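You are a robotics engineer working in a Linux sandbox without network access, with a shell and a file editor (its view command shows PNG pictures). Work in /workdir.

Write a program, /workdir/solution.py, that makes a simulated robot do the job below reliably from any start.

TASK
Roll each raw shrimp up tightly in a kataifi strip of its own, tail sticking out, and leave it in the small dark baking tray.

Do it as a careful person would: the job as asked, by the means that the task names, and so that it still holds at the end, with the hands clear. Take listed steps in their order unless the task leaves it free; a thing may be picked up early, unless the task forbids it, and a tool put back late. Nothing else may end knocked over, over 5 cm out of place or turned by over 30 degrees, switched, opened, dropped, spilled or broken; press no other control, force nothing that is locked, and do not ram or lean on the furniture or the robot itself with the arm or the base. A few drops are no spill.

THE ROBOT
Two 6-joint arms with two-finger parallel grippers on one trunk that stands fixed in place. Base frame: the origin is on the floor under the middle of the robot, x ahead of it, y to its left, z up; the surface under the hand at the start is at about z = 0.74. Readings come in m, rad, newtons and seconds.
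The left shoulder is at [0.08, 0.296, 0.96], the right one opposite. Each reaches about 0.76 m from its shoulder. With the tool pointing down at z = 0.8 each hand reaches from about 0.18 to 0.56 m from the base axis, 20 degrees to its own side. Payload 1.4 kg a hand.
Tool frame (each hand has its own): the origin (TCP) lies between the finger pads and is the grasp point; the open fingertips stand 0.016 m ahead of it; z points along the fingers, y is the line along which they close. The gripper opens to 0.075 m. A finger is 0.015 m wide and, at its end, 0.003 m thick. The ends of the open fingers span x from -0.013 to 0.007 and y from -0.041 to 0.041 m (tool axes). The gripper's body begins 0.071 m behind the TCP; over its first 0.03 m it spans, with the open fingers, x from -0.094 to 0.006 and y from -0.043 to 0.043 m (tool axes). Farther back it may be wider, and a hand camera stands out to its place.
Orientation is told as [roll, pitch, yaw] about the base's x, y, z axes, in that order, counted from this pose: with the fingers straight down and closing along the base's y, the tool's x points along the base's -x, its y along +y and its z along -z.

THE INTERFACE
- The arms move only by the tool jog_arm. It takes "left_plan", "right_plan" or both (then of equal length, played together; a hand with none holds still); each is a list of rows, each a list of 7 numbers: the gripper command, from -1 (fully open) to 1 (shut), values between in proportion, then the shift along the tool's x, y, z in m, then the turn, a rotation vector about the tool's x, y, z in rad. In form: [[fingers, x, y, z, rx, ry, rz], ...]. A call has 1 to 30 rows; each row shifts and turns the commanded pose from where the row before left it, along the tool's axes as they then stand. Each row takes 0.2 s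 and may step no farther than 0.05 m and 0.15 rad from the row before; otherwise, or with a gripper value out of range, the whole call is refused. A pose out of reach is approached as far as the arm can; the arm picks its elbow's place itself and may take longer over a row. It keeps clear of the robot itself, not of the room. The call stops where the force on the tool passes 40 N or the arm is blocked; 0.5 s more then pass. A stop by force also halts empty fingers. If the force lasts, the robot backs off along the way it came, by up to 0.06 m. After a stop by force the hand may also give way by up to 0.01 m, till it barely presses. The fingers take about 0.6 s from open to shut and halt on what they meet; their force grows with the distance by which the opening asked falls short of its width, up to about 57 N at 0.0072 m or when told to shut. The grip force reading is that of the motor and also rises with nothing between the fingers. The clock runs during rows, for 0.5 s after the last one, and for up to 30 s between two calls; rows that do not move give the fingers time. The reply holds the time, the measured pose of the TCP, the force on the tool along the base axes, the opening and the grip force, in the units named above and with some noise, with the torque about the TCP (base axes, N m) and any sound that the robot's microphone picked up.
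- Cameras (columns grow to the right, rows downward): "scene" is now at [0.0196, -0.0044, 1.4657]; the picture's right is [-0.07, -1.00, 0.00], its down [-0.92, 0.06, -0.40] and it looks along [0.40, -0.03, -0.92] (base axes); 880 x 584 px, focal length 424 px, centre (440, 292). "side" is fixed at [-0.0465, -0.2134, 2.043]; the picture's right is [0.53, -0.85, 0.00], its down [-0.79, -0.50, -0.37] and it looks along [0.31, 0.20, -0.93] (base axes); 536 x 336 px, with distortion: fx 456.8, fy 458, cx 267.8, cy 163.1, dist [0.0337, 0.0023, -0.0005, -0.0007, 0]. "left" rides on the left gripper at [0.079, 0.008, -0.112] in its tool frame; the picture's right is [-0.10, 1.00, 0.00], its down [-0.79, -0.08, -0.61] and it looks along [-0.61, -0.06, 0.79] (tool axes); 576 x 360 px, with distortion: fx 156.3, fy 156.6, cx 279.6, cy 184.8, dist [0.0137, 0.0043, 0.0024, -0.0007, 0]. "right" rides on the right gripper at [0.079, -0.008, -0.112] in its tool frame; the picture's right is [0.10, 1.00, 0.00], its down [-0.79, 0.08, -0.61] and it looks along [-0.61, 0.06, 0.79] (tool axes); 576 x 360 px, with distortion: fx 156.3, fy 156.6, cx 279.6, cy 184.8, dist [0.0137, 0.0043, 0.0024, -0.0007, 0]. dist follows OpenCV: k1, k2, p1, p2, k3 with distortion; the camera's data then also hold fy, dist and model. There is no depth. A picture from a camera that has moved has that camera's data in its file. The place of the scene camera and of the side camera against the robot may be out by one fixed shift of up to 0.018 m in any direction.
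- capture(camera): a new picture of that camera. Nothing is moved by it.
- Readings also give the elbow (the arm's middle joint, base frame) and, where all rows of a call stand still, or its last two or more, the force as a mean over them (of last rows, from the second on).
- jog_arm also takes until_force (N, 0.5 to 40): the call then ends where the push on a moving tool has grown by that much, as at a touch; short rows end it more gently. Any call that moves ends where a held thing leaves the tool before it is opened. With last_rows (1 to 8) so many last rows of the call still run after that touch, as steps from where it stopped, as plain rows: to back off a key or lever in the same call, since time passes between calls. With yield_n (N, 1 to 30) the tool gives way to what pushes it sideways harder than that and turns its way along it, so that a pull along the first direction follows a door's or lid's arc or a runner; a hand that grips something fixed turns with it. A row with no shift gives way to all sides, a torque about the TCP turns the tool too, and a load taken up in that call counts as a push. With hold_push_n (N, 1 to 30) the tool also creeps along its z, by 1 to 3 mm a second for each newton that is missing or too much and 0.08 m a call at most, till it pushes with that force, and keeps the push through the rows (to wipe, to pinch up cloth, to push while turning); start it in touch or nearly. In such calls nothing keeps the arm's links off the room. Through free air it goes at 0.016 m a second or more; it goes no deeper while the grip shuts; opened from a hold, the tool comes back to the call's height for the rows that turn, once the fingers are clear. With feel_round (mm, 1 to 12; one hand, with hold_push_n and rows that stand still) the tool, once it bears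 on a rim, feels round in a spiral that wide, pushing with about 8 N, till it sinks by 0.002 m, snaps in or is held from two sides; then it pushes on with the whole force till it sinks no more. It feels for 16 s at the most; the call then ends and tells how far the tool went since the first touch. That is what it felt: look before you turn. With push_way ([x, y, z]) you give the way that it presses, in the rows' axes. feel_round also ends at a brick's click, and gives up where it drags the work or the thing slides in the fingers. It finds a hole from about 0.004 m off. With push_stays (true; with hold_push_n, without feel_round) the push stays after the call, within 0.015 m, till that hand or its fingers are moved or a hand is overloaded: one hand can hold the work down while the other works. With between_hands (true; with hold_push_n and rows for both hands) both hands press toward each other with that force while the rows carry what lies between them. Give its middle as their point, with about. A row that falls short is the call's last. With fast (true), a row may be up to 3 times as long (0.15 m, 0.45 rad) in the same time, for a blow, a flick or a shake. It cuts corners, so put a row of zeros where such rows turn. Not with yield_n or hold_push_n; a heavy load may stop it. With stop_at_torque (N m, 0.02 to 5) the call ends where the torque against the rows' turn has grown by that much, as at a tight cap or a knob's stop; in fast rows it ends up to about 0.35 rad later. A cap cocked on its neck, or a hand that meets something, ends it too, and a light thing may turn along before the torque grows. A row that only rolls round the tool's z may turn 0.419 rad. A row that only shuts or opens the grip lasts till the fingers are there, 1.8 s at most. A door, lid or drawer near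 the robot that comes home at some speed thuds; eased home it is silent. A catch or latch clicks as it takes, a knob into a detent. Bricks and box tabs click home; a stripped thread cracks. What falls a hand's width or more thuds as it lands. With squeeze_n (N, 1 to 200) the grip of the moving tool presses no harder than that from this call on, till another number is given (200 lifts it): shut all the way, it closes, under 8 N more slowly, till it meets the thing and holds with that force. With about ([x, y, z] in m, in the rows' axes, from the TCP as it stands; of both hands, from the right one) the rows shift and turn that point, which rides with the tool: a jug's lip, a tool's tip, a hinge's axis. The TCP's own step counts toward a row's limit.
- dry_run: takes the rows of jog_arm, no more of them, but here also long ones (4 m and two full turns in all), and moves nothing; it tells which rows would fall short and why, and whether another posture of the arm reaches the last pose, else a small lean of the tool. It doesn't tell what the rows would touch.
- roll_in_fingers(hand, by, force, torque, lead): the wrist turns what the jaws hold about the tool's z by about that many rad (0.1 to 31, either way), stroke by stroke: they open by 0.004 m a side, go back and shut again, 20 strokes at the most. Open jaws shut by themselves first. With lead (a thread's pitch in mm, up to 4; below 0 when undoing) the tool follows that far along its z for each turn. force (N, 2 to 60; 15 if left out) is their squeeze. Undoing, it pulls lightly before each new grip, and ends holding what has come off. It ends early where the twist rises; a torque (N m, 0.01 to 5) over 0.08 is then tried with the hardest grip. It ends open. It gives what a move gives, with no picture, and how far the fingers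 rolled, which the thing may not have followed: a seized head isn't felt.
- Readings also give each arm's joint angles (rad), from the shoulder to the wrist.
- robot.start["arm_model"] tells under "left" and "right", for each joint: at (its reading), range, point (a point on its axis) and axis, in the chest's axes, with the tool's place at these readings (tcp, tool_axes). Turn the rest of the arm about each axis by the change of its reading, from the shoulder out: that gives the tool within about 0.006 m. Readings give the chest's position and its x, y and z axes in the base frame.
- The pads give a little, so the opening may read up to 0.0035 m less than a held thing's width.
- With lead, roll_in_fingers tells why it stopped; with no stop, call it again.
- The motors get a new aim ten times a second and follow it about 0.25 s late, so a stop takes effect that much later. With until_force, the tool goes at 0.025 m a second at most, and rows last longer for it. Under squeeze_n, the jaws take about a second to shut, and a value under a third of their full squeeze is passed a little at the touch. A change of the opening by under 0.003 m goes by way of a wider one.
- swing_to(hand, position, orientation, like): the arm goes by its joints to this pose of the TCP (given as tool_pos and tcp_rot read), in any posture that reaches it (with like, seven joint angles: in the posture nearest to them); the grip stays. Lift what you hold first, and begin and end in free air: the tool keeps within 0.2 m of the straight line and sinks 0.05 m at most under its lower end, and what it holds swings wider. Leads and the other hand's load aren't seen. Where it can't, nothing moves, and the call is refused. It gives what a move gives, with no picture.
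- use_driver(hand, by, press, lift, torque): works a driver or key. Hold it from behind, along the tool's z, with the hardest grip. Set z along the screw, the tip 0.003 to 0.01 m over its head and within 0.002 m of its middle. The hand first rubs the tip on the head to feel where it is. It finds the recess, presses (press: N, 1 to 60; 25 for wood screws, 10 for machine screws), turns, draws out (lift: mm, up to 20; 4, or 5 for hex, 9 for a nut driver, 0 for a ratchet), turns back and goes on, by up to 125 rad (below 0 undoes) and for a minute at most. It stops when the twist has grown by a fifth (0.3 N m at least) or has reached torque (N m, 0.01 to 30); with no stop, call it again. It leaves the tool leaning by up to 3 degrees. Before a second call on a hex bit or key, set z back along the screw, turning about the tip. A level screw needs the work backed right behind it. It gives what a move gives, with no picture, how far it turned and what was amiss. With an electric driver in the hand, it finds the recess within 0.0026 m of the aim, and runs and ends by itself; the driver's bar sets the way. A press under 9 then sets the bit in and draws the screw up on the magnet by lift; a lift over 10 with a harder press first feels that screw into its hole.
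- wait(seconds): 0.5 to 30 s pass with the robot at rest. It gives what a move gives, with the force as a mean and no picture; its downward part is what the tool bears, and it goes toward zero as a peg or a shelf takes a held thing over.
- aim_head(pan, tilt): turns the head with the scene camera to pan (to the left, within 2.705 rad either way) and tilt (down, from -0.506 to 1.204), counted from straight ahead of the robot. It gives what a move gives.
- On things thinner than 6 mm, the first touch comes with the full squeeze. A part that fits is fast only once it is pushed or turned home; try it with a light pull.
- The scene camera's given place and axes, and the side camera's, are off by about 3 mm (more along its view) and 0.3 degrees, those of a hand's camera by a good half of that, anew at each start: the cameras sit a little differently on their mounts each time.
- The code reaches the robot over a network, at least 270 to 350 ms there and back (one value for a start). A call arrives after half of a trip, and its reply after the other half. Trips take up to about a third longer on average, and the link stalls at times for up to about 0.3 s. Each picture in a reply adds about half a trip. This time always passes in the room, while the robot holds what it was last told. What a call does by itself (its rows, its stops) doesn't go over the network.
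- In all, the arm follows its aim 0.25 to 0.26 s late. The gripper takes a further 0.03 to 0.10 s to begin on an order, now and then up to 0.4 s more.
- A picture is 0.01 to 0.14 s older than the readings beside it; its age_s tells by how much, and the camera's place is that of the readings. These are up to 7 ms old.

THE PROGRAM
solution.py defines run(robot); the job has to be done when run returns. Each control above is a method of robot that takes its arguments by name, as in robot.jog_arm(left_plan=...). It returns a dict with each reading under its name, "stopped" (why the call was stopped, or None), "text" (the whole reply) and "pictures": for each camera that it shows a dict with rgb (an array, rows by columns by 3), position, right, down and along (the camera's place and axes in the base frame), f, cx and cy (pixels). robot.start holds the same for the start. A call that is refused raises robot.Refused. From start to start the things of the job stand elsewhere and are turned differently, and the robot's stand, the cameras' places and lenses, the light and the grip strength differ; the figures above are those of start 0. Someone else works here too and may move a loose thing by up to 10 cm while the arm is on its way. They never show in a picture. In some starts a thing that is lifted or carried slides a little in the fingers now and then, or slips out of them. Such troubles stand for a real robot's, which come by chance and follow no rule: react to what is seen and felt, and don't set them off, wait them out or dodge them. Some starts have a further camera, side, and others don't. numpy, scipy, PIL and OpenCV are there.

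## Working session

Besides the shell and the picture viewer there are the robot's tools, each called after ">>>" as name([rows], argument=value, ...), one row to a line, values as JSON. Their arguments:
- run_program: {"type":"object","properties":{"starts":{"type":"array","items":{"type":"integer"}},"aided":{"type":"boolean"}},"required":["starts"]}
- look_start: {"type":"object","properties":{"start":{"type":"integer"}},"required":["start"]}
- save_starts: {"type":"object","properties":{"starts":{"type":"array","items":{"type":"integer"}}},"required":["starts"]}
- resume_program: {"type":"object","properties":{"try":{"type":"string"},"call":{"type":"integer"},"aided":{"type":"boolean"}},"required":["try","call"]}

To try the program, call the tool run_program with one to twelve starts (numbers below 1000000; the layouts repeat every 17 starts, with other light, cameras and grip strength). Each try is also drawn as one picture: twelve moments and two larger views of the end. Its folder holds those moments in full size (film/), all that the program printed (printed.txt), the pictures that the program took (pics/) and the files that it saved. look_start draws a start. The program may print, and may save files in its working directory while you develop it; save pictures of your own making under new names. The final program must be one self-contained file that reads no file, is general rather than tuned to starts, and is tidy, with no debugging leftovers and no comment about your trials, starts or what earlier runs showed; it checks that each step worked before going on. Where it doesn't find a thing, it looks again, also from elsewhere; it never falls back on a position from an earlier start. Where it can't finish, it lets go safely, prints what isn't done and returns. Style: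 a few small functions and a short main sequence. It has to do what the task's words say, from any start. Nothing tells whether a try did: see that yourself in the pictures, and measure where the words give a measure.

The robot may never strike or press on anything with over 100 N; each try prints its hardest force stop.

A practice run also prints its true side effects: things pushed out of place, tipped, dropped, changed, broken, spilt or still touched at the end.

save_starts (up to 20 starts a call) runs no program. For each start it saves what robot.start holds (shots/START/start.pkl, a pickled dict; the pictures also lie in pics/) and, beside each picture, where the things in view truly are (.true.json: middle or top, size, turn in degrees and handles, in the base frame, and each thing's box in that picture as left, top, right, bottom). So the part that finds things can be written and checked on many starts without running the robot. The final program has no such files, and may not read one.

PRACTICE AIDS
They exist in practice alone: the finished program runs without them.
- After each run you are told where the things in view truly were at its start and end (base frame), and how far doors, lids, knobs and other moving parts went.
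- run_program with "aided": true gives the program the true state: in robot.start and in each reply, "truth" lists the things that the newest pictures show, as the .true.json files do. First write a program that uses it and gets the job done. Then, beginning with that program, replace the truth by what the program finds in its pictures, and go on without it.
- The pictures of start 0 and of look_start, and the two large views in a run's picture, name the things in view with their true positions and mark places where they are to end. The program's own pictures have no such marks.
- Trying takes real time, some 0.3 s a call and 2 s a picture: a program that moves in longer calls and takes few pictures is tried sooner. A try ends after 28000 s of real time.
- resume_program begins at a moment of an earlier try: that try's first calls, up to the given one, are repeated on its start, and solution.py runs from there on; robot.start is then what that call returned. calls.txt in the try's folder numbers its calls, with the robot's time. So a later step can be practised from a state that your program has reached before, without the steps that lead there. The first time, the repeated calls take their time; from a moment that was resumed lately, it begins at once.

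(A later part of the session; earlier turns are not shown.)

```bash
cd /workdir; ls dev; wc -l dev/p*.py dev/dbg.py; cat dev/p0_head.py dev/p1_arm.py
```

```text
an1.py
an2.py
an3.py
an4.py
an5.py
b.sh
cal1.py
cal2.py
cal3.py
cal4.py
cal5.py
cam.py
common.py
dbg.py
ds.py
fake.py
fit.py
flip.py
inc.py
lay.py
lg.sh
lib0.py
mont.py
old
old2
p0_head.py
p1_arm.py
p2_see.py
p3_roll.py
probe.py
reach.py
reach2.py
reach3.py
see.sh
stub.py
t_hand.py
t_scene.py
tab.py
top.py
v1.py
variant.txt
  189 dev/p0_head.py
  214 dev/p1_arm.py
  170 dev/p2_see.py
  446 dev/p3_roll.py
   22 dev/probe.py
   74 dev/dbg.py
 1115 total
"""Roll each shrimp up in its own kataifi strip and leave the rolls in the baking tray."""
from functools import partial

import cv2
import numpy as np
from scipy import ndimage
from scipy.spatial.transform import Rotation

rad = np.radians
UP = np.array([0.0, 0.0, 1.0])
DOWN_POSE = np.diag([-1.0, 1.0, -1.0])
TIP = np.array([-0.003, 0.0, 0.016])       # middle of the fingertips in the tool frame
HAND_CORNERS = np.array([[0.082, 0, -0.112], [0.02, 0, -0.08], [0, 0.04, -0.08], [0, -0.04, -0.08]])   # camera and body
PLATE_EDGE = np.array([0.19, 0.872])       # they keep ahead of this x or above this z
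OPEN = 0.075
WRIST_LAG = np.array([0, 0, 0, 0.45, 0.45, 0.45])          # in rows, behind the big joints
STICTION = rad([0.08, 0.2, 0.15, 0.5, 0.5, 0.5])
LEAST_ELBOW = rad(28)
ERROR_SPREAD = np.repeat([0.01, 0.06, 0.012, 0.001, 0.003], 3)   # big joints, wrist, base, camera place, camera turn

COUNTER_Z, BOARD_Z = 0.740, 0.762
BOARD_SIZE = np.array([0.26, 0.30])
STRIP_LENGTH, STRIP_WIDTH, STRIP_THICK = 0.23, 0.038, 0.002
SHRIMP_LENGTH, SHRIMP_RADIUS = 0.095, 0.0105
GRIP_TO_HEAD, GRIP_TO_TAIL = 0.0265, 0.0685                # from the thickest part, which the strip goes round
SHRIMP_TINT = np.array([-0.07, -0.105])    # log red/green and log green/blue, against the counter's
STRIP_TINT = np.array([0.02, 0.235, 0.45])  # the same, and log brightness
TRAY_SIZE, TRAY_INSIDE = np.array([0.21, 0.17]), np.array([0.204, 0.164])
TRAY_FLOOR_Z, TRAY_RIM_Z, RIM_WIDTH = 0.744, 0.754, 0.005
SCOOPED_FLAP, PINCHED_FLAP = 0.064, 0.073  # length of strip before the shrimp, by the way its end is taken
FOLD_RADIUS = 0.0135                       # of a shrimp in its first layer
HEAD_TURNS = ((0.0, 1.05), (0.2, 1.0), (-0.2, 1.1), (0.0, 0.9))
GRIP_HEIGHT = 0.006                        # of the fingertips over what a gripped shrimp lies on
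CARRY_DEPTH = 0.004                        # of the fingertips past the middle of a carried roll
LEANS, ANY_LEANS, LOOK_TILT = rad([10, 15, 20, 25, 30]), rad(np.arange(-20, 36, 5)), rad(25)
GENTLE = 4                                 # squeeze on food, N


class Stuck(Exception):
    """A step that cannot be done."""


# ---------------------------------------------------------------- geometry

def turn(vector):
    return Rotation.from_rotvec(vector).as_matrix()


def turn_of(matrix):
    return Rotation.from_matrix(matrix).as_rotvec()


def unit(vector):
    return vector / np.linalg.norm(vector, axis=-1, keepdims=True)


def heading(angle):
    return np.array([np.cos(angle), np.sin(angle), 0.0])


def wrapped(angle, period=2 * np.pi):
    return (angle + period / 2) % period - period / 2


def squared_up(matrix):
    u, _, vt = np.linalg.svd(matrix)
    return u @ vt


def pose(point, yaw, tilt=0.0, lean=0.0):
    """Fingertip place and attitude: tilt leans the hand along its closing line, lean toward its camera."""
    return np.array([*point, yaw, tilt, lean], float)


def raised(place, by):
    return place + np.r_[UP * by, 0, 0, 0]


def attitude(place):
    return Rotation.from_euler("ZXY", [place[3], -place[4], -place[5]]).as_matrix() @ DOWN_POSE


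class Frame:
    """A level frame: a point, and a heading along which its first axis runs."""

    def __init__(self, point, yaw):
        self.point, self.yaw = np.array(point, float), float(yaw)
        self.axes = turn(UP * yaw)

    def at(self, along=0.0, across=0.0, up=0.0):
        return self.point + self.axes @ [along, across, up]

    def local(self, points):
        return (points - self.point) @ self.axes


class View:
    """A picture with the place and the lens of its camera."""

    def __init__(self, picture):
        self.rgb = np.asarray(picture["rgb"], np.float32)
        self.position = np.array(picture["position"], float)
        self.axes = squared_up(np.array([picture["right"], picture["down"], picture["along"]], float).T)
        self.lens = np.array([[picture["f"], 0, picture["cx"]], [0, picture.get("fy", picture["f"]), picture["cy"]],
                              [0, 0, 1]], float)
        self.distortion = np.array(picture.get("dist", np.zeros(5)), float)
        self.white = np.zeros(3)

    def pixels(self, points):
        x, y, z = np.moveaxis((points - self.position) @ self.axes, -1, 0)
        x, y = (np.clip(v / np.maximum(z, 1e-4), -3, 3) for v in (x, y))
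        k1, k2, p1, p2, k3 = self.distortion
        r2 = x * x + y * y
        gain = 1 + r2 * (k1 + r2 * (k2 + r2 * k3))
        x, y = x * gain + 2 * p1 * x * y + p2 * (r2 + 2 * x * x), y * gain + p1 * (r2 + 2 * y * y) + 2 * p2 * x * y
        return np.stack([x, y], -1) * self.lens.diagonal()[:2] + self.lens[:2, 2]

    def rays(self, pixels):
        """Directions through these pixels, in the camera's own axes."""
        flat = cv2.undistortPoints(np.float64(pixels).reshape(-1, 1, 2), self.lens, self.distortion)[:, 0]
        return np.c_[flat, np.ones(len(flat))]

    def colours(self, points):
        """Colours seen at a grid of points; black outside the picture."""
        return cv2.remap(self.rgb, self.pixels(points).astype(np.float32), None, cv2.INTER_LINEAR)

    def tints(self, points):
        return tint_of(self.colours(points)) - self.white


def tint_of(rgb):
    """Red against green, green against blue, and brightness, as logarithms."""
    return np.log(rgb + 4) @ np.float32([[1, 0, 0], [-1, 1, 1], [0, -1, 0]])


def grid(frame, along, across, cell):
    """Points of a level grid in this frame, between the given bounds."""
    a, b = np.meshgrid(np.arange(*along, cell), np.arange(*across, cell), indexing="ij")
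    return frame.point + a[..., None] * frame.axes[:, 0] + b[..., None] * frame.axes[:, 1]


def board_corners(board, margin=0.0):
    return np.array([board.at(*(BOARD_SIZE / 2 + margin) * signs) for signs in ((-1, -1), (1, -1), (1, 1), (-1, 1))])


def board_edges(view, board, reach):
    """Where the wood ends within so many pixels of the board's sides: their numbers, and rays in the camera's axes."""
    wood = view.colours(grid(board, (-0.1, 0.1), (-0.12, 0.12), 0.005)).reshape(-1, 3)
    ratio = np.exp(0.45 * np.percentile(tint_of(wood[wood[:, 0] >= min(40, wood[:, 0].max())])[:, 0], 60))
    picture = cv2.GaussianBlur(view.rgb, (0, 0), 0.7)
    picture = picture[..., 0] - ratio * picture[..., 1]
    corners, steps, sides, pixels = board_corners(board), np.arange(-reach - 5, reach + 5.1, 0.5), [], [np.zeros((0, 2))]
    for side, (start, end) in enumerate(zip(corners, np.roll(corners, -1, 0))):
        if np.cross(end - start, view.position - start)[2] < -0.001:
            continue                       # seen from outside, the board's flank blurs its edge
        line = view.pixels(start + np.linspace(0.04, 0.96, 60)[:, None] * (end - start))
        outward = unit(np.gradient(line, axis=0) + 1e-9) @ [[0, 1], [-1, 0]]
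        spots = line[:, None] + steps[:, None] * outward[:, None]
        red = ndimage.map_coordinates(picture, spots[..., ::-1].transpose(2, 0, 1), order=1, cval=np.nan)
        spans = np.lib.stride_tricks.sliding_window_view(red, 21, axis=1)
        inner, outer = spans[..., 2:8].mean(2), spans[..., 13:].mean(2)
        beyond = np.fmax.accumulate(outer[:, ::-1], axis=1)[:, ::-1]
        drop = np.nan_to_num(inner - np.clip(outer + beyond, 0, None) + (spans[..., 9] - spans[..., 11]) / 2)
        for row, best in enumerate(drop.argmax(1)):
            high, low = inner[row, best], outer[row, best]
            if drop[row, best] > 8 and high > 8 and low < 0.25 * high and beyond[row, best] < 0.5 * high:
                past = np.clip((spans[row, best, 5:16] - low) / (high - low), 0, 1).sum() - 5.5
                sides.append(side)
                pixels.append(spots[row, best + 10][None] + 0.5 * past * outward[row])
    return np.array(sides, int), unit(view.rays(np.vstack(pixels))) if sides else np.zeros((0, 3))


def edge_misses(position, axes, sides, rays, board):
    """The angles by which these rays of a camera pass their sides of the board."""
    corners = board_corners(board) - position
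    return np.sum(rays @ axes.T * unit(np.cross(np.roll(corners, -1, 0), corners))[sides], axis=1)


def robust_fit(misses, values, spread, scales):
    """The values that make most misses small; spread tells how far from zero each is expected."""
    for scale in scales:
        now = misses(values)
        slopes = np.array([misses(values + 1e-6 * e) - now for e in np.eye(len(values))]).T / 1e-6
        weights = 1 / (1 + (now / scale) ** 2) ** 2 / 0.025 ** 2
        values = values - np.linalg.solve(slopes.T @ (slopes * weights[:, None]) + np.diag(spread ** -2.0),
                                          slopes.T @ (weights * now) + values / spread ** 2)
    return values


# ---------------------------------------------------------------- the arms

class Arm:
    """One arm, steered by where its fingertips truly are."""

    def __init__(self, robot, name):
        self.robot, self.name = robot, name
        self.side = 1 if name == "left" else -1
        model, chest = robot.start["arm_model"][name], np.array(robot.start["chest position"])
        self.used = np.linalg.norm(model["axis"], axis=1) > 0.5
        self.zero, self.limits, self.axes = (np.array(model[k])[self.used] for k in ("at", "range", "axis"))
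        self.pivots = np.array(model["point"])[self.used] + chest
        self.tool = np.array(model["tcp"]) + chest, squared_up(np.array(model["tool_axes"]).T)
        self.lever = self.forward(np.array([0, 0.4, 1.5, 1.24, 1.57, 0]))[2][:3, 3:]
        self.error = np.zeros(15)          # true minus read, in the order of ERROR_SPREAD
        self.sightings = []                # joint angles, with the board's outline as seen from there
        self.sag = np.zeros(6)             # commanded minus reached joint angles
        self.opening = OPEN
        self.white = np.zeros(3)
        self.read(robot.start)
        self.restart()
        view, (point, axes) = View(robot.start["pictures"][name]), self.aim
        self.mount = axes.T @ (view.position - point), axes.T @ view.axes

    def read(self, reply):
        self.reply, self.width = reply, reply[self.name + "_width"]
        axes = Rotation.from_euler("xyz", reply[self.name + "_tcp_rot"]).as_matrix() @ DOWN_POSE
        self.joints = self.inverse(reply[self.name + "_tool_pos"], axes,
                                   np.array(reply[self.name + "_joint angles"])[self.used], 0)[0]

    def restart(self):
        """Go on from the measured pose, which a stop makes the commanded one."""
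        self.aim = self.forward(self.joints)[:2]
        self.goal, self.going = self.joints, np.zeros(6)
        self.place = self.true_place(self.joints)

    def forward(self, joints):
        """TCP, tool axes and Jacobian at these joint angles."""
        axes, shift, hinges, pivots = np.eye(3), np.zeros(3), [], []
        for axis, pivot, step in zip(self.axes, self.pivots, turn(unit(self.axes) * (joints - self.zero)[:, None])):
            hinges.append(axes @ axis)
            pivots.append(axes @ pivot + shift)
            axes = axes @ step
            shift = pivots[-1] - axes @ pivot
        point = axes @ self.tool[0] + shift
        return point, axes @ self.tool[1], np.c_[np.cross(hinges, point - pivots), hinges].T

    def inverse(self, point, axes, joints, margin):
        """Joint angles for a TCP pose, this far inside their limits, and by how much they miss it."""
        weight = np.repeat([1.0, 0.2], 3)
        for _ in range(30):
            here, turned, jacobian = self.forward(joints)
            miss = weight * np.r_[point - here, turn_of(axes @ turned.T)]
            if np.linalg.norm(miss) < 1e-5:
                break
            jacobian = jacobian * weight[:, None]
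            step = np.linalg.solve(jacobian.T @ jacobian + 1e-5 * np.eye(6), jacobian.T @ miss)
            joints = joints + step * min(1.0, 0.3 / np.abs(step).max())
            if margin:
                joints = np.clip(joints, self.limits[:, 0] + margin, self.limits[:, 1] - margin)
                joints[2] = max(joints[2], LEAST_ELBOW)
        return joints, np.linalg.norm(miss)

    def solve(self, place, seed=None):
        """Joint readings that bring the fingertips to this pose, and by how much they miss it."""
        if seed is None:
            swing = -self.side * np.arctan2(*(place[:3] - self.pivots[0])[1::-1])
            seed = np.array([swing, 0.6, 1.5, 0.9, 1.5, wrapped(self.side * place[3] + swing)])
        axes, offset = attitude(place), self.error[:6]
        joints, miss = self.inverse(place[:3] - axes @ TIP - self.base_shift(self.error), axes, seed + offset, 0.1)
        return joints - offset, miss

    def reaches(self, *places):
        """Whether the arm gets to all these poses and keeps its hand off the robot's own plate."""
        for place in places:
            joints, miss = self.solve(place)
            point, axes, _ = self.forward(joints)
            if miss > 5e-4 or np.any(np.all((point + HAND_CORNERS @ axes.T)[:, ::2] < PLATE_EDGE, axis=1)):
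                return False
        return True

    def least_lean(self, *places, leans=LEANS):
        """The least lean with which all these poses are reached, or None."""
        return next((lean for lean in leans if self.reaches(*(np.r_[place[:5], lean] for place in places))), None)

    def base_shift(self, error):
        """Wrist errors turn the hand but hardly shift the fingertips while they point down; this makes up for it."""
        return error[6:9] - self.lever @ error[3:6]

    def true_tool(self, joints, error):
        point, axes, _ = self.forward(joints + error[:6])
        return point + self.base_shift(error), axes

    def true_camera(self, joints, error):
        point, axes = self.true_tool(joints, error)
        return point + axes @ (self.mount[0] + error[9:12]), axes @ turn(error[12:]) @ self.mount[1]

    def true_place(self, joints):
        point, axes = self.true_tool(joints, self.error)
        yaw, tilt, lean = Rotation.from_matrix(axes @ DOWN_POSE).as_euler("ZXY")
        expected = self.side * (joints[5] - joints[0])
        return pose(point + axes @ TIP, expected + wrapped(yaw - expected), -tilt, -lean)

    def rows(self, goals, widths, fast):
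        """Rows that lead each joint by its lag and friction, so that the fingertips keep to the path."""
        goals = np.vstack([goals[:1], goals, goals[-1:], goals[-1:]])
        speeds = (goals[1:-1] - goals[:-2]) * 0.5 if fast else (goals[2:] - goals[:-2]) / 2
        goals = goals[1:-1] if fast else (goals[2:] + 4 * goals[1:-1] + goals[:-2]) / 6
        rows = []
        for goal, speed, width in zip(goals, speeds, widths + widths[-1:]):
            self.going = np.clip(self.going + speed / STICTION, -1, 1)
            point, axes, _ = self.forward(goal + WRIST_LAG * speed + STICTION * self.going + self.sag)
            shift, swing = self.aim[1].T @ (point - self.aim[0]), turn_of(self.aim[1].T @ axes)
            parts = int(max(np.linalg.norm(shift) / 0.049, np.linalg.norm(swing) / 0.148) / (3 if fast else 1)) + 1
            for part in range(parts):
                piece = turn(swing * part / parts).T @ shift / parts
                rows.append([float(1 - 2 * width / OPEN), *map(float, piece), *map(float, swing / parts)])
            self.aim = point, axes
        return rows

    def play(self, rows, **options):
        self.read(self.robot.jog_arm(**{self.name + "_plan": rows}, **options))
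        if self.reply["stopped"] or "short" in self.reply["text"]:
            note("STOP", self.name, (self.reply["stopped"] or "")[:90], [l[60:190] for l in self.reply["text"].split("\n") if "short" in l]) #DBG
            self.restart()
            return False
        return True

    def follow(self, goals, widths, free, fast=False):
        """Play these joint goals and openings, one for each row. True if nothing stopped the arm."""
        self.goal, self.opening, first = goals[-1], widths[-1], 0
        while first < len(goals) - 1:
            count, before = 28, (self.aim, self.going)
            while len(rows := self.rows(goals[first:first + count + 1], widths[first:first + count + 1], fast)) > 30:
                count, (self.aim, self.going) = count - 1, before
            if not self.play(rows, fast=fast):
                return False
            first += count
        if free:
            self.sag += 0.25 * np.clip(self.goal - self.joints, -0.02, 0.02)
        return True

    def move(self, *places, opening=None, step=0.02, swing=0.07, free=False, fast=False):
        """Move along straight legs through these poses; an opening of 0 keeps the grip shut."""
        goals, widths = [self.goal], [self.opening]
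        openings, steps = (np.broadcast_to(v, len(places)) for v in (self.opening if opening is None else opening, step))
        for place, width, step in zip(places, openings, steps):
            leg, before = place - self.place, widths[-1]
            leg[3] = wrapped(leg[3])
            count = int(np.ceil(max(np.linalg.norm(leg[:3]) / step, np.linalg.norm(leg[3:]) / swing, 1e-9)))
            for share in np.arange(1, count + 1) / count:
                goals.append(self.solve(self.place + share * leg, goals[-1])[0])
                widths.append(before + share * (width - before) if before else width)
            self.place = place
        return self.follow(np.array(goals), widths, free, fast)

    def travel(self, place, opening=None, step=0.04):
        """Go to a pose through free air, by the joints."""
        goal = self.solve(place)[0]
        count = int(max(np.abs(goal - self.goal).max() / 0.11, np.linalg.norm((place - self.place)[:3]) / step)) + 2
        self.place = place
        return self.follow(np.linspace(self.goal, goal, count + 1),
                           [self.opening if opening is None else opening] * (count + 1), True)

    def feel(self, place):
        """Lower the fingers in small steps onto the surface expected at this pose. Returns the surface's height."""
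        place = raised(place, self.corner(place) + 0.009)
        self.move(place, free=True)
        idle = self.reply[self.name + "_wrist_force"][2]
        for depth in np.arange(0.002, 0.03, 0.002):
            if not self.move(raised(place, -depth)) or self.reply[self.name + "_wrist_force"][2] > idle + 7:
                break
        return self.true_place(self.joints)[2] - self.corner(place)

    def corner(self, place):
        """How far the lowest corner of a finger lies under the middle of the fingertips."""
        return self.opening / 2 * abs(np.sin(place[4])) + 0.0075 * abs(np.sin(place[5]))

    def grip(self, opening, force=200):
        """Set the opening; 0 shuts with this force. Returns the width reached."""
        self.opening = opening
        self.play([[1 - 2 * opening / OPEN] + [0.0] * 6] * 2, squeeze_n=force)
        return self.width

    def holds(self):
        return self.opening == 0 and self.width > 0.015

    def look(self):
        """A new view from the hand's camera, put at the place where that camera truly is."""
        view = View(self.robot.capture(camera=self.name)["pictures"][self.name])
        axes = view.axes @ self.mount[1].T
        self.joints = self.inverse(view.position - axes @ self.mount[0], axes, self.joints, 0)[0]
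        view.position, view.axes = self.true_camera(self.joints, self.error)
        view.white = self.white
        return view

    def learn_from(self, view, board):
        """Refit the arm's errors to all its views of the board. Returns how many edge points of this view fit."""
        self.sightings.append((self.joints, view))
        for reach in (35, 15, 8, 4) if len(self.sightings) < 4 else (10, 4):
            edges = []
            for joints, seen in self.sightings:
                seen.position, seen.axes = self.true_camera(joints, self.error)
                edges.append((joints, board_edges(seen, board, reach)))

            def misses(error):
                return np.concatenate([edge_misses(*self.true_camera(j, error), *found, board) for j, found in edges])

            self.error = robust_fit(misses, self.error, ERROR_SPREAD, np.geomspace(reach / 150, reach / 600, 4))
        self.place = self.true_place(self.goal)
        view.position, view.axes = self.true_camera(self.joints, self.error)
        return np.sum(np.abs(edge_misses(view.position, view.axes, *edges[-1][1], board)) < 0.012)
```

```bash
cd /workdir; cat dev/p2_see.py
```

```text
# ---------------------------------------------------------------- seeing

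def woodiness(tint):
    return np.clip(tint[..., 0] / 0.15, 0, 1)


def yellowness(tint):
    redder = tint[..., 0] - 0.36 * tint[..., 1]
    return np.clip(tint[..., 1] / 0.14 - 0.25, 0, 1) * np.clip(0.9 - redder / 0.09, 0, 1) * (redder > -0.2)


def darkness(tint):
    return np.clip(-(tint[..., 0] + tint[..., 1]) / 0.25, 0, 1) * (tint[..., 0] > -0.3)


def greyness(tint):
    distance = np.linalg.norm((tint[..., :2] - SHRIMP_TINT) / [0.07, 0.085], axis=-1)
    return np.exp(-distance ** 4) * np.clip(tint[..., 2] / 0.4 + 3, 0, 1)


def box_outline(size, along, across):
    return np.maximum(np.abs(along) - size[0] / 2, np.abs(across) - size[1] / 2)


def shrimp_outline(along, across):
    radius = np.interp(along, [-0.053, -0.03, -0.005, 0.017], [0.0055, 0.008, 0.0102, 0.0097])
    return np.maximum(np.hypot(np.maximum(along - 0.017, 0), across) - radius, -0.053 - along)


def matches(values, points, outline, half, band, angles):
    """Places where the values are high inside an outline and low in a band round it: (score, frame), best first."""
    cell = np.linalg.norm(points[1, 0] - points[0, 0])
    steps = np.arange(-int(half / cell), int(half / cell) + 1) * cell
    offsets = steps[:, None, None] * unit(points[1, 0] - points[0, 0]) + steps[None, :, None] * unit(points[0, 1] - points[0, 0])
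    scores = []
    for angle in angles:
        distance = outline(offsets @ heading(angle), offsets @ heading(angle + np.pi / 2))
        inside = np.clip(0.5 - distance / cell, 0, 1)
        outside = np.clip(0.5 - (distance - band) / cell, 0, 1) - inside
        scores.append(cv2.filter2D(np.float32(values), -1, np.float32(inside / inside.sum() - outside / outside.sum())))
    best, turns = np.max(scores, 0), np.argmax(scores, 0)
    peaks = np.argwhere(best == ndimage.maximum_filter(best, int(0.06 / cell)))
    return sorted(((best[i, j], Frame(points[i, j], angles[turns[i, j]])) for i, j in peaks), key=lambda match: -match[0])


def granite_tint(view, board):
    """The colour of the counter beside the board, against which all tints of this camera are told."""
    points = grid(Frame(board.at(up=COUNTER_Z - BOARD_Z), board.yaw), (-0.16, 0.13), (-0.19, 0.19), 0.002)
    colours = view.colours(points)[box_outline(BOARD_SIZE, *board.local(points).transpose(2, 0, 1)[:2]) > 0.015]
    return np.median(tint_of(colours[colours.sum(1) > 30]), 0)


def find_board(view):
    """The board's top. The camera's height is put right by the board's known size."""
    points = grid(Frame(UP * BOARD_Z, 0), (0.17, 0.75), (-0.45, 0.45), 0.004)
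    view.white = np.median(tint_of(view.colours(points[20:110, 15:-15])), (0, 1))
    score, board = matches(woodiness(view.tints(points)), points, partial(box_outline, BOARD_SIZE), 0.22, 0.02,
                           rad(np.arange(-30, 31, 2)))[0]
    if score < 0.35:
        return None
    for reach in (8, 3):
        sides, rays = board_edges(view, board, reach)

        def misses(change):
            moved = Frame(board.point + change[:3], board.yaw + change[3])
            return 3 * edge_misses(view.position, view.axes, sides, rays, moved)

        change = robust_fit(misses, np.zeros(4), np.array([0.02, 0.02, 0.012, 0.1]), np.geomspace(0.05, 0.01, 4))
        board = Frame(board.point + change[:3] * [1, 1, 0], board.yaw + change[3])
        view.position[2] -= change[2]
    view.white = granite_tint(view, board)
    return board


def find_strips(view, board):
    """The middle of each strip that lies flat on the board, heading away from the robot."""
    points = grid(board, (-0.19, 0.17), (-0.17, 0.17), 0.0015)
    found = matches(yellowness(view.tints(points)), points, partial(box_outline, (STRIP_LENGTH, STRIP_WIDTH)), 0.135, 0.012,
                    board.yaw + rad(np.arange(-12, 12.1, 0.5)))
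    return [strip for score, strip in found[:2] if score > 0.5]


def find_tray(view, board):
    points = grid(Frame(board.point * [1, 1, 0] + [0, 0, TRAY_RIM_Z], 0), (-0.3, 0.3), (-0.56, -0.1), 0.002)
    tint = view.tints(points)
    score, tray = matches(darkness(tint), points, partial(box_outline, TRAY_SIZE), 0.15, 0.015, rad(np.arange(-40, 41, 2)))[0]
    return Frame([*tray.point[:2], TRAY_FLOOR_Z], tray.yaw) if score > 0.35 else None


def find_shrimps(view, around, size, cell, angles):
    """Bare shrimps near this point of a floor, clearest first: frames under their thickest part that point to the head."""
    points = grid(Frame(around + UP * SHRIMP_RADIUS, 0), (-size[0], size[0]), (-size[1], size[1]), cell)
    found = matches(greyness(view.tints(points)), points, shrimp_outline, 0.065, 0.007, angles)
    return [(score, Frame(shrimp.at(up=-SHRIMP_RADIUS), shrimp.yaw)) for score, shrimp in found if score > 0.1]




def strip_white(view, strips):
    """The counter's tint for this camera, told from the strips that it sees."""
    colours = np.concatenate([view.colours(grid(strip, (-0.09, 0.09), (-0.01, 0.01), 0.002)).reshape(-1, 3) for strip in strips])
    colours = colours[colours.sum(1) > 0.5 * np.percentile(colours.sum(1), 90)]
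    return np.median(tint_of(colours), 0) - STRIP_TINT


def end_outline(along, across):
    return np.maximum(np.abs(across) - STRIP_WIDTH / 2, -along)


def find_shrimp(view, near, swing=180):
    """The bare shrimp that lies close to this frame and points its way within so many degrees, or None."""
    found = find_shrimps(view, near.point, (0.075, 0.075), 0.0015, near.yaw + rad(np.arange(-swing, swing, 3)))
    return found[0][1] if found and found[0][0] > 0.35 else None


def find_bare_shrimps(view, board):
    """Shrimps on the board or on the counter to its left, clearest first."""
    middle = np.array([0.46, board.point[1] + 0.17, COUNTER_Z + 0.003])
    found = [shrimp for score, shrimp in find_shrimps(view, middle, (0.29, 0.33), 0.002, rad(np.arange(0, 360, 5))) if score > 0.35]
    for shrimp in found:
        if box_outline(BOARD_SIZE, *board.local(shrimp.point)[:2]) < 0.005:
            shrimp.point += (view.position - shrimp.point) * (BOARD_Z - middle[2]) / (view.position[2] - middle[2])
    return found


def find_end(view, lane):
    """The lane, moved to where the end of its strip lies, or None."""
    points = grid(Frame(lane.at(up=STRIP_THICK), lane.yaw), (-0.07, 0.07), (-0.06, 0.06), 0.001)
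    found = matches(yellowness(view.tints(points)), points, end_outline, 0.04, 0.008, lane.yaw + rad(np.arange(-6, 7, 2)))
    return next((Lane(end.at(up=-STRIP_THICK), lane.yaw) for score, end in found
                 if score > 0.4 and np.abs(lane.local(end.point)).max() < 0.035), None)


def pastry(view, points):
    """Which of these points show kataifi, and not just its mirror image in the tray."""
    tint = view.tints(points)
    yellow = ndimage.median_filter(yellowness(tint), 3) > 0.45
    return yellow & (tint[..., 2] > np.median(tint[yellow, 2]) - 0.85) if yellow.any() else yellow


def find_roll(view, near, radius):
    """A lane that starts under the wrapped shrimp close to this one, or None. It tells where the strip's free end is."""
    ahead, _, above = near.local(view.position) - UP * radius
    points = grid(Frame(near.at(up=radius), near.yaw), (-0.05, 0.06), (-0.045, 0.045), 0.001)
    sleeve = pastry(view, points)
    back = np.argmax(ndimage.minimum_filter1d(sleeve.sum(1), 9, origin=-4) > 13)
    if not 3 < back < 80 or sleeve[back + 4:back + 24].sum(1).min() < 18:
        return None
    across = np.average(np.arange(90), weights=sleeve[back + 1:back + 7].sum(0))
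    roll = Lane(points[back, int(across)] + near.axes @ [(radius + 0.002) * np.hypot(1, ahead / above), 0, -radius], near.yaw)
    parts = ndimage.label(pastry(view, grid(Frame(roll.at(up=STRIP_THICK), near.yaw), (-0.01, 0.19), (-0.07, 0.07), 0.001)))[0]
    strip = parts == np.bincount(parts[:25].ravel(), minlength=2)[1:].argmax() + 1
    end = np.argmax(np.cumsum(np.minimum(strip.sum(1), 32) - 16))
    roll.loose = 0.001 * end - 0.01
    roll.aside = 0.001 * np.average(np.arange(-70, 70), weights=strip[max(end - 20, 0):end + 1].sum(0) + 1e-6)
    return roll


def find_wall(view, wall, middle):
    """The lane that starts at the tray's wall, moved to where the dark rim now is. The tray's middle lies so far across."""
    across, edges = np.clip([middle - 0.09, middle + 0.09], -0.075, 0.075), []
    for yaw in wall.yaw + rad(np.arange(-6, 6.1, 0.5)):
        lane = Frame(wall.at(up=TRAY_RIM_Z - TRAY_FLOOR_Z), yaw)
        tint = view.tints(grid(lane, (-0.03, 0.02), across, 0.0005))
        light = np.average(tint @ [1.5, 1.5, 1], 1, 1.01 - yellowness(tint))
        drop = np.correlate(light, np.repeat([1, -1], 6) / 6, "valid")
        edges.append((drop.max(), yaw, -0.03 + 0.0005 * (drop.argmax() + 5.5)))
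    drop, yaw, along = max(edges)
    Lane.score = drop #DBG2
    return Lane(Frame(wall.point, yaw).at(along + RIM_WIDTH), yaw) if drop > 0.12 else None
```

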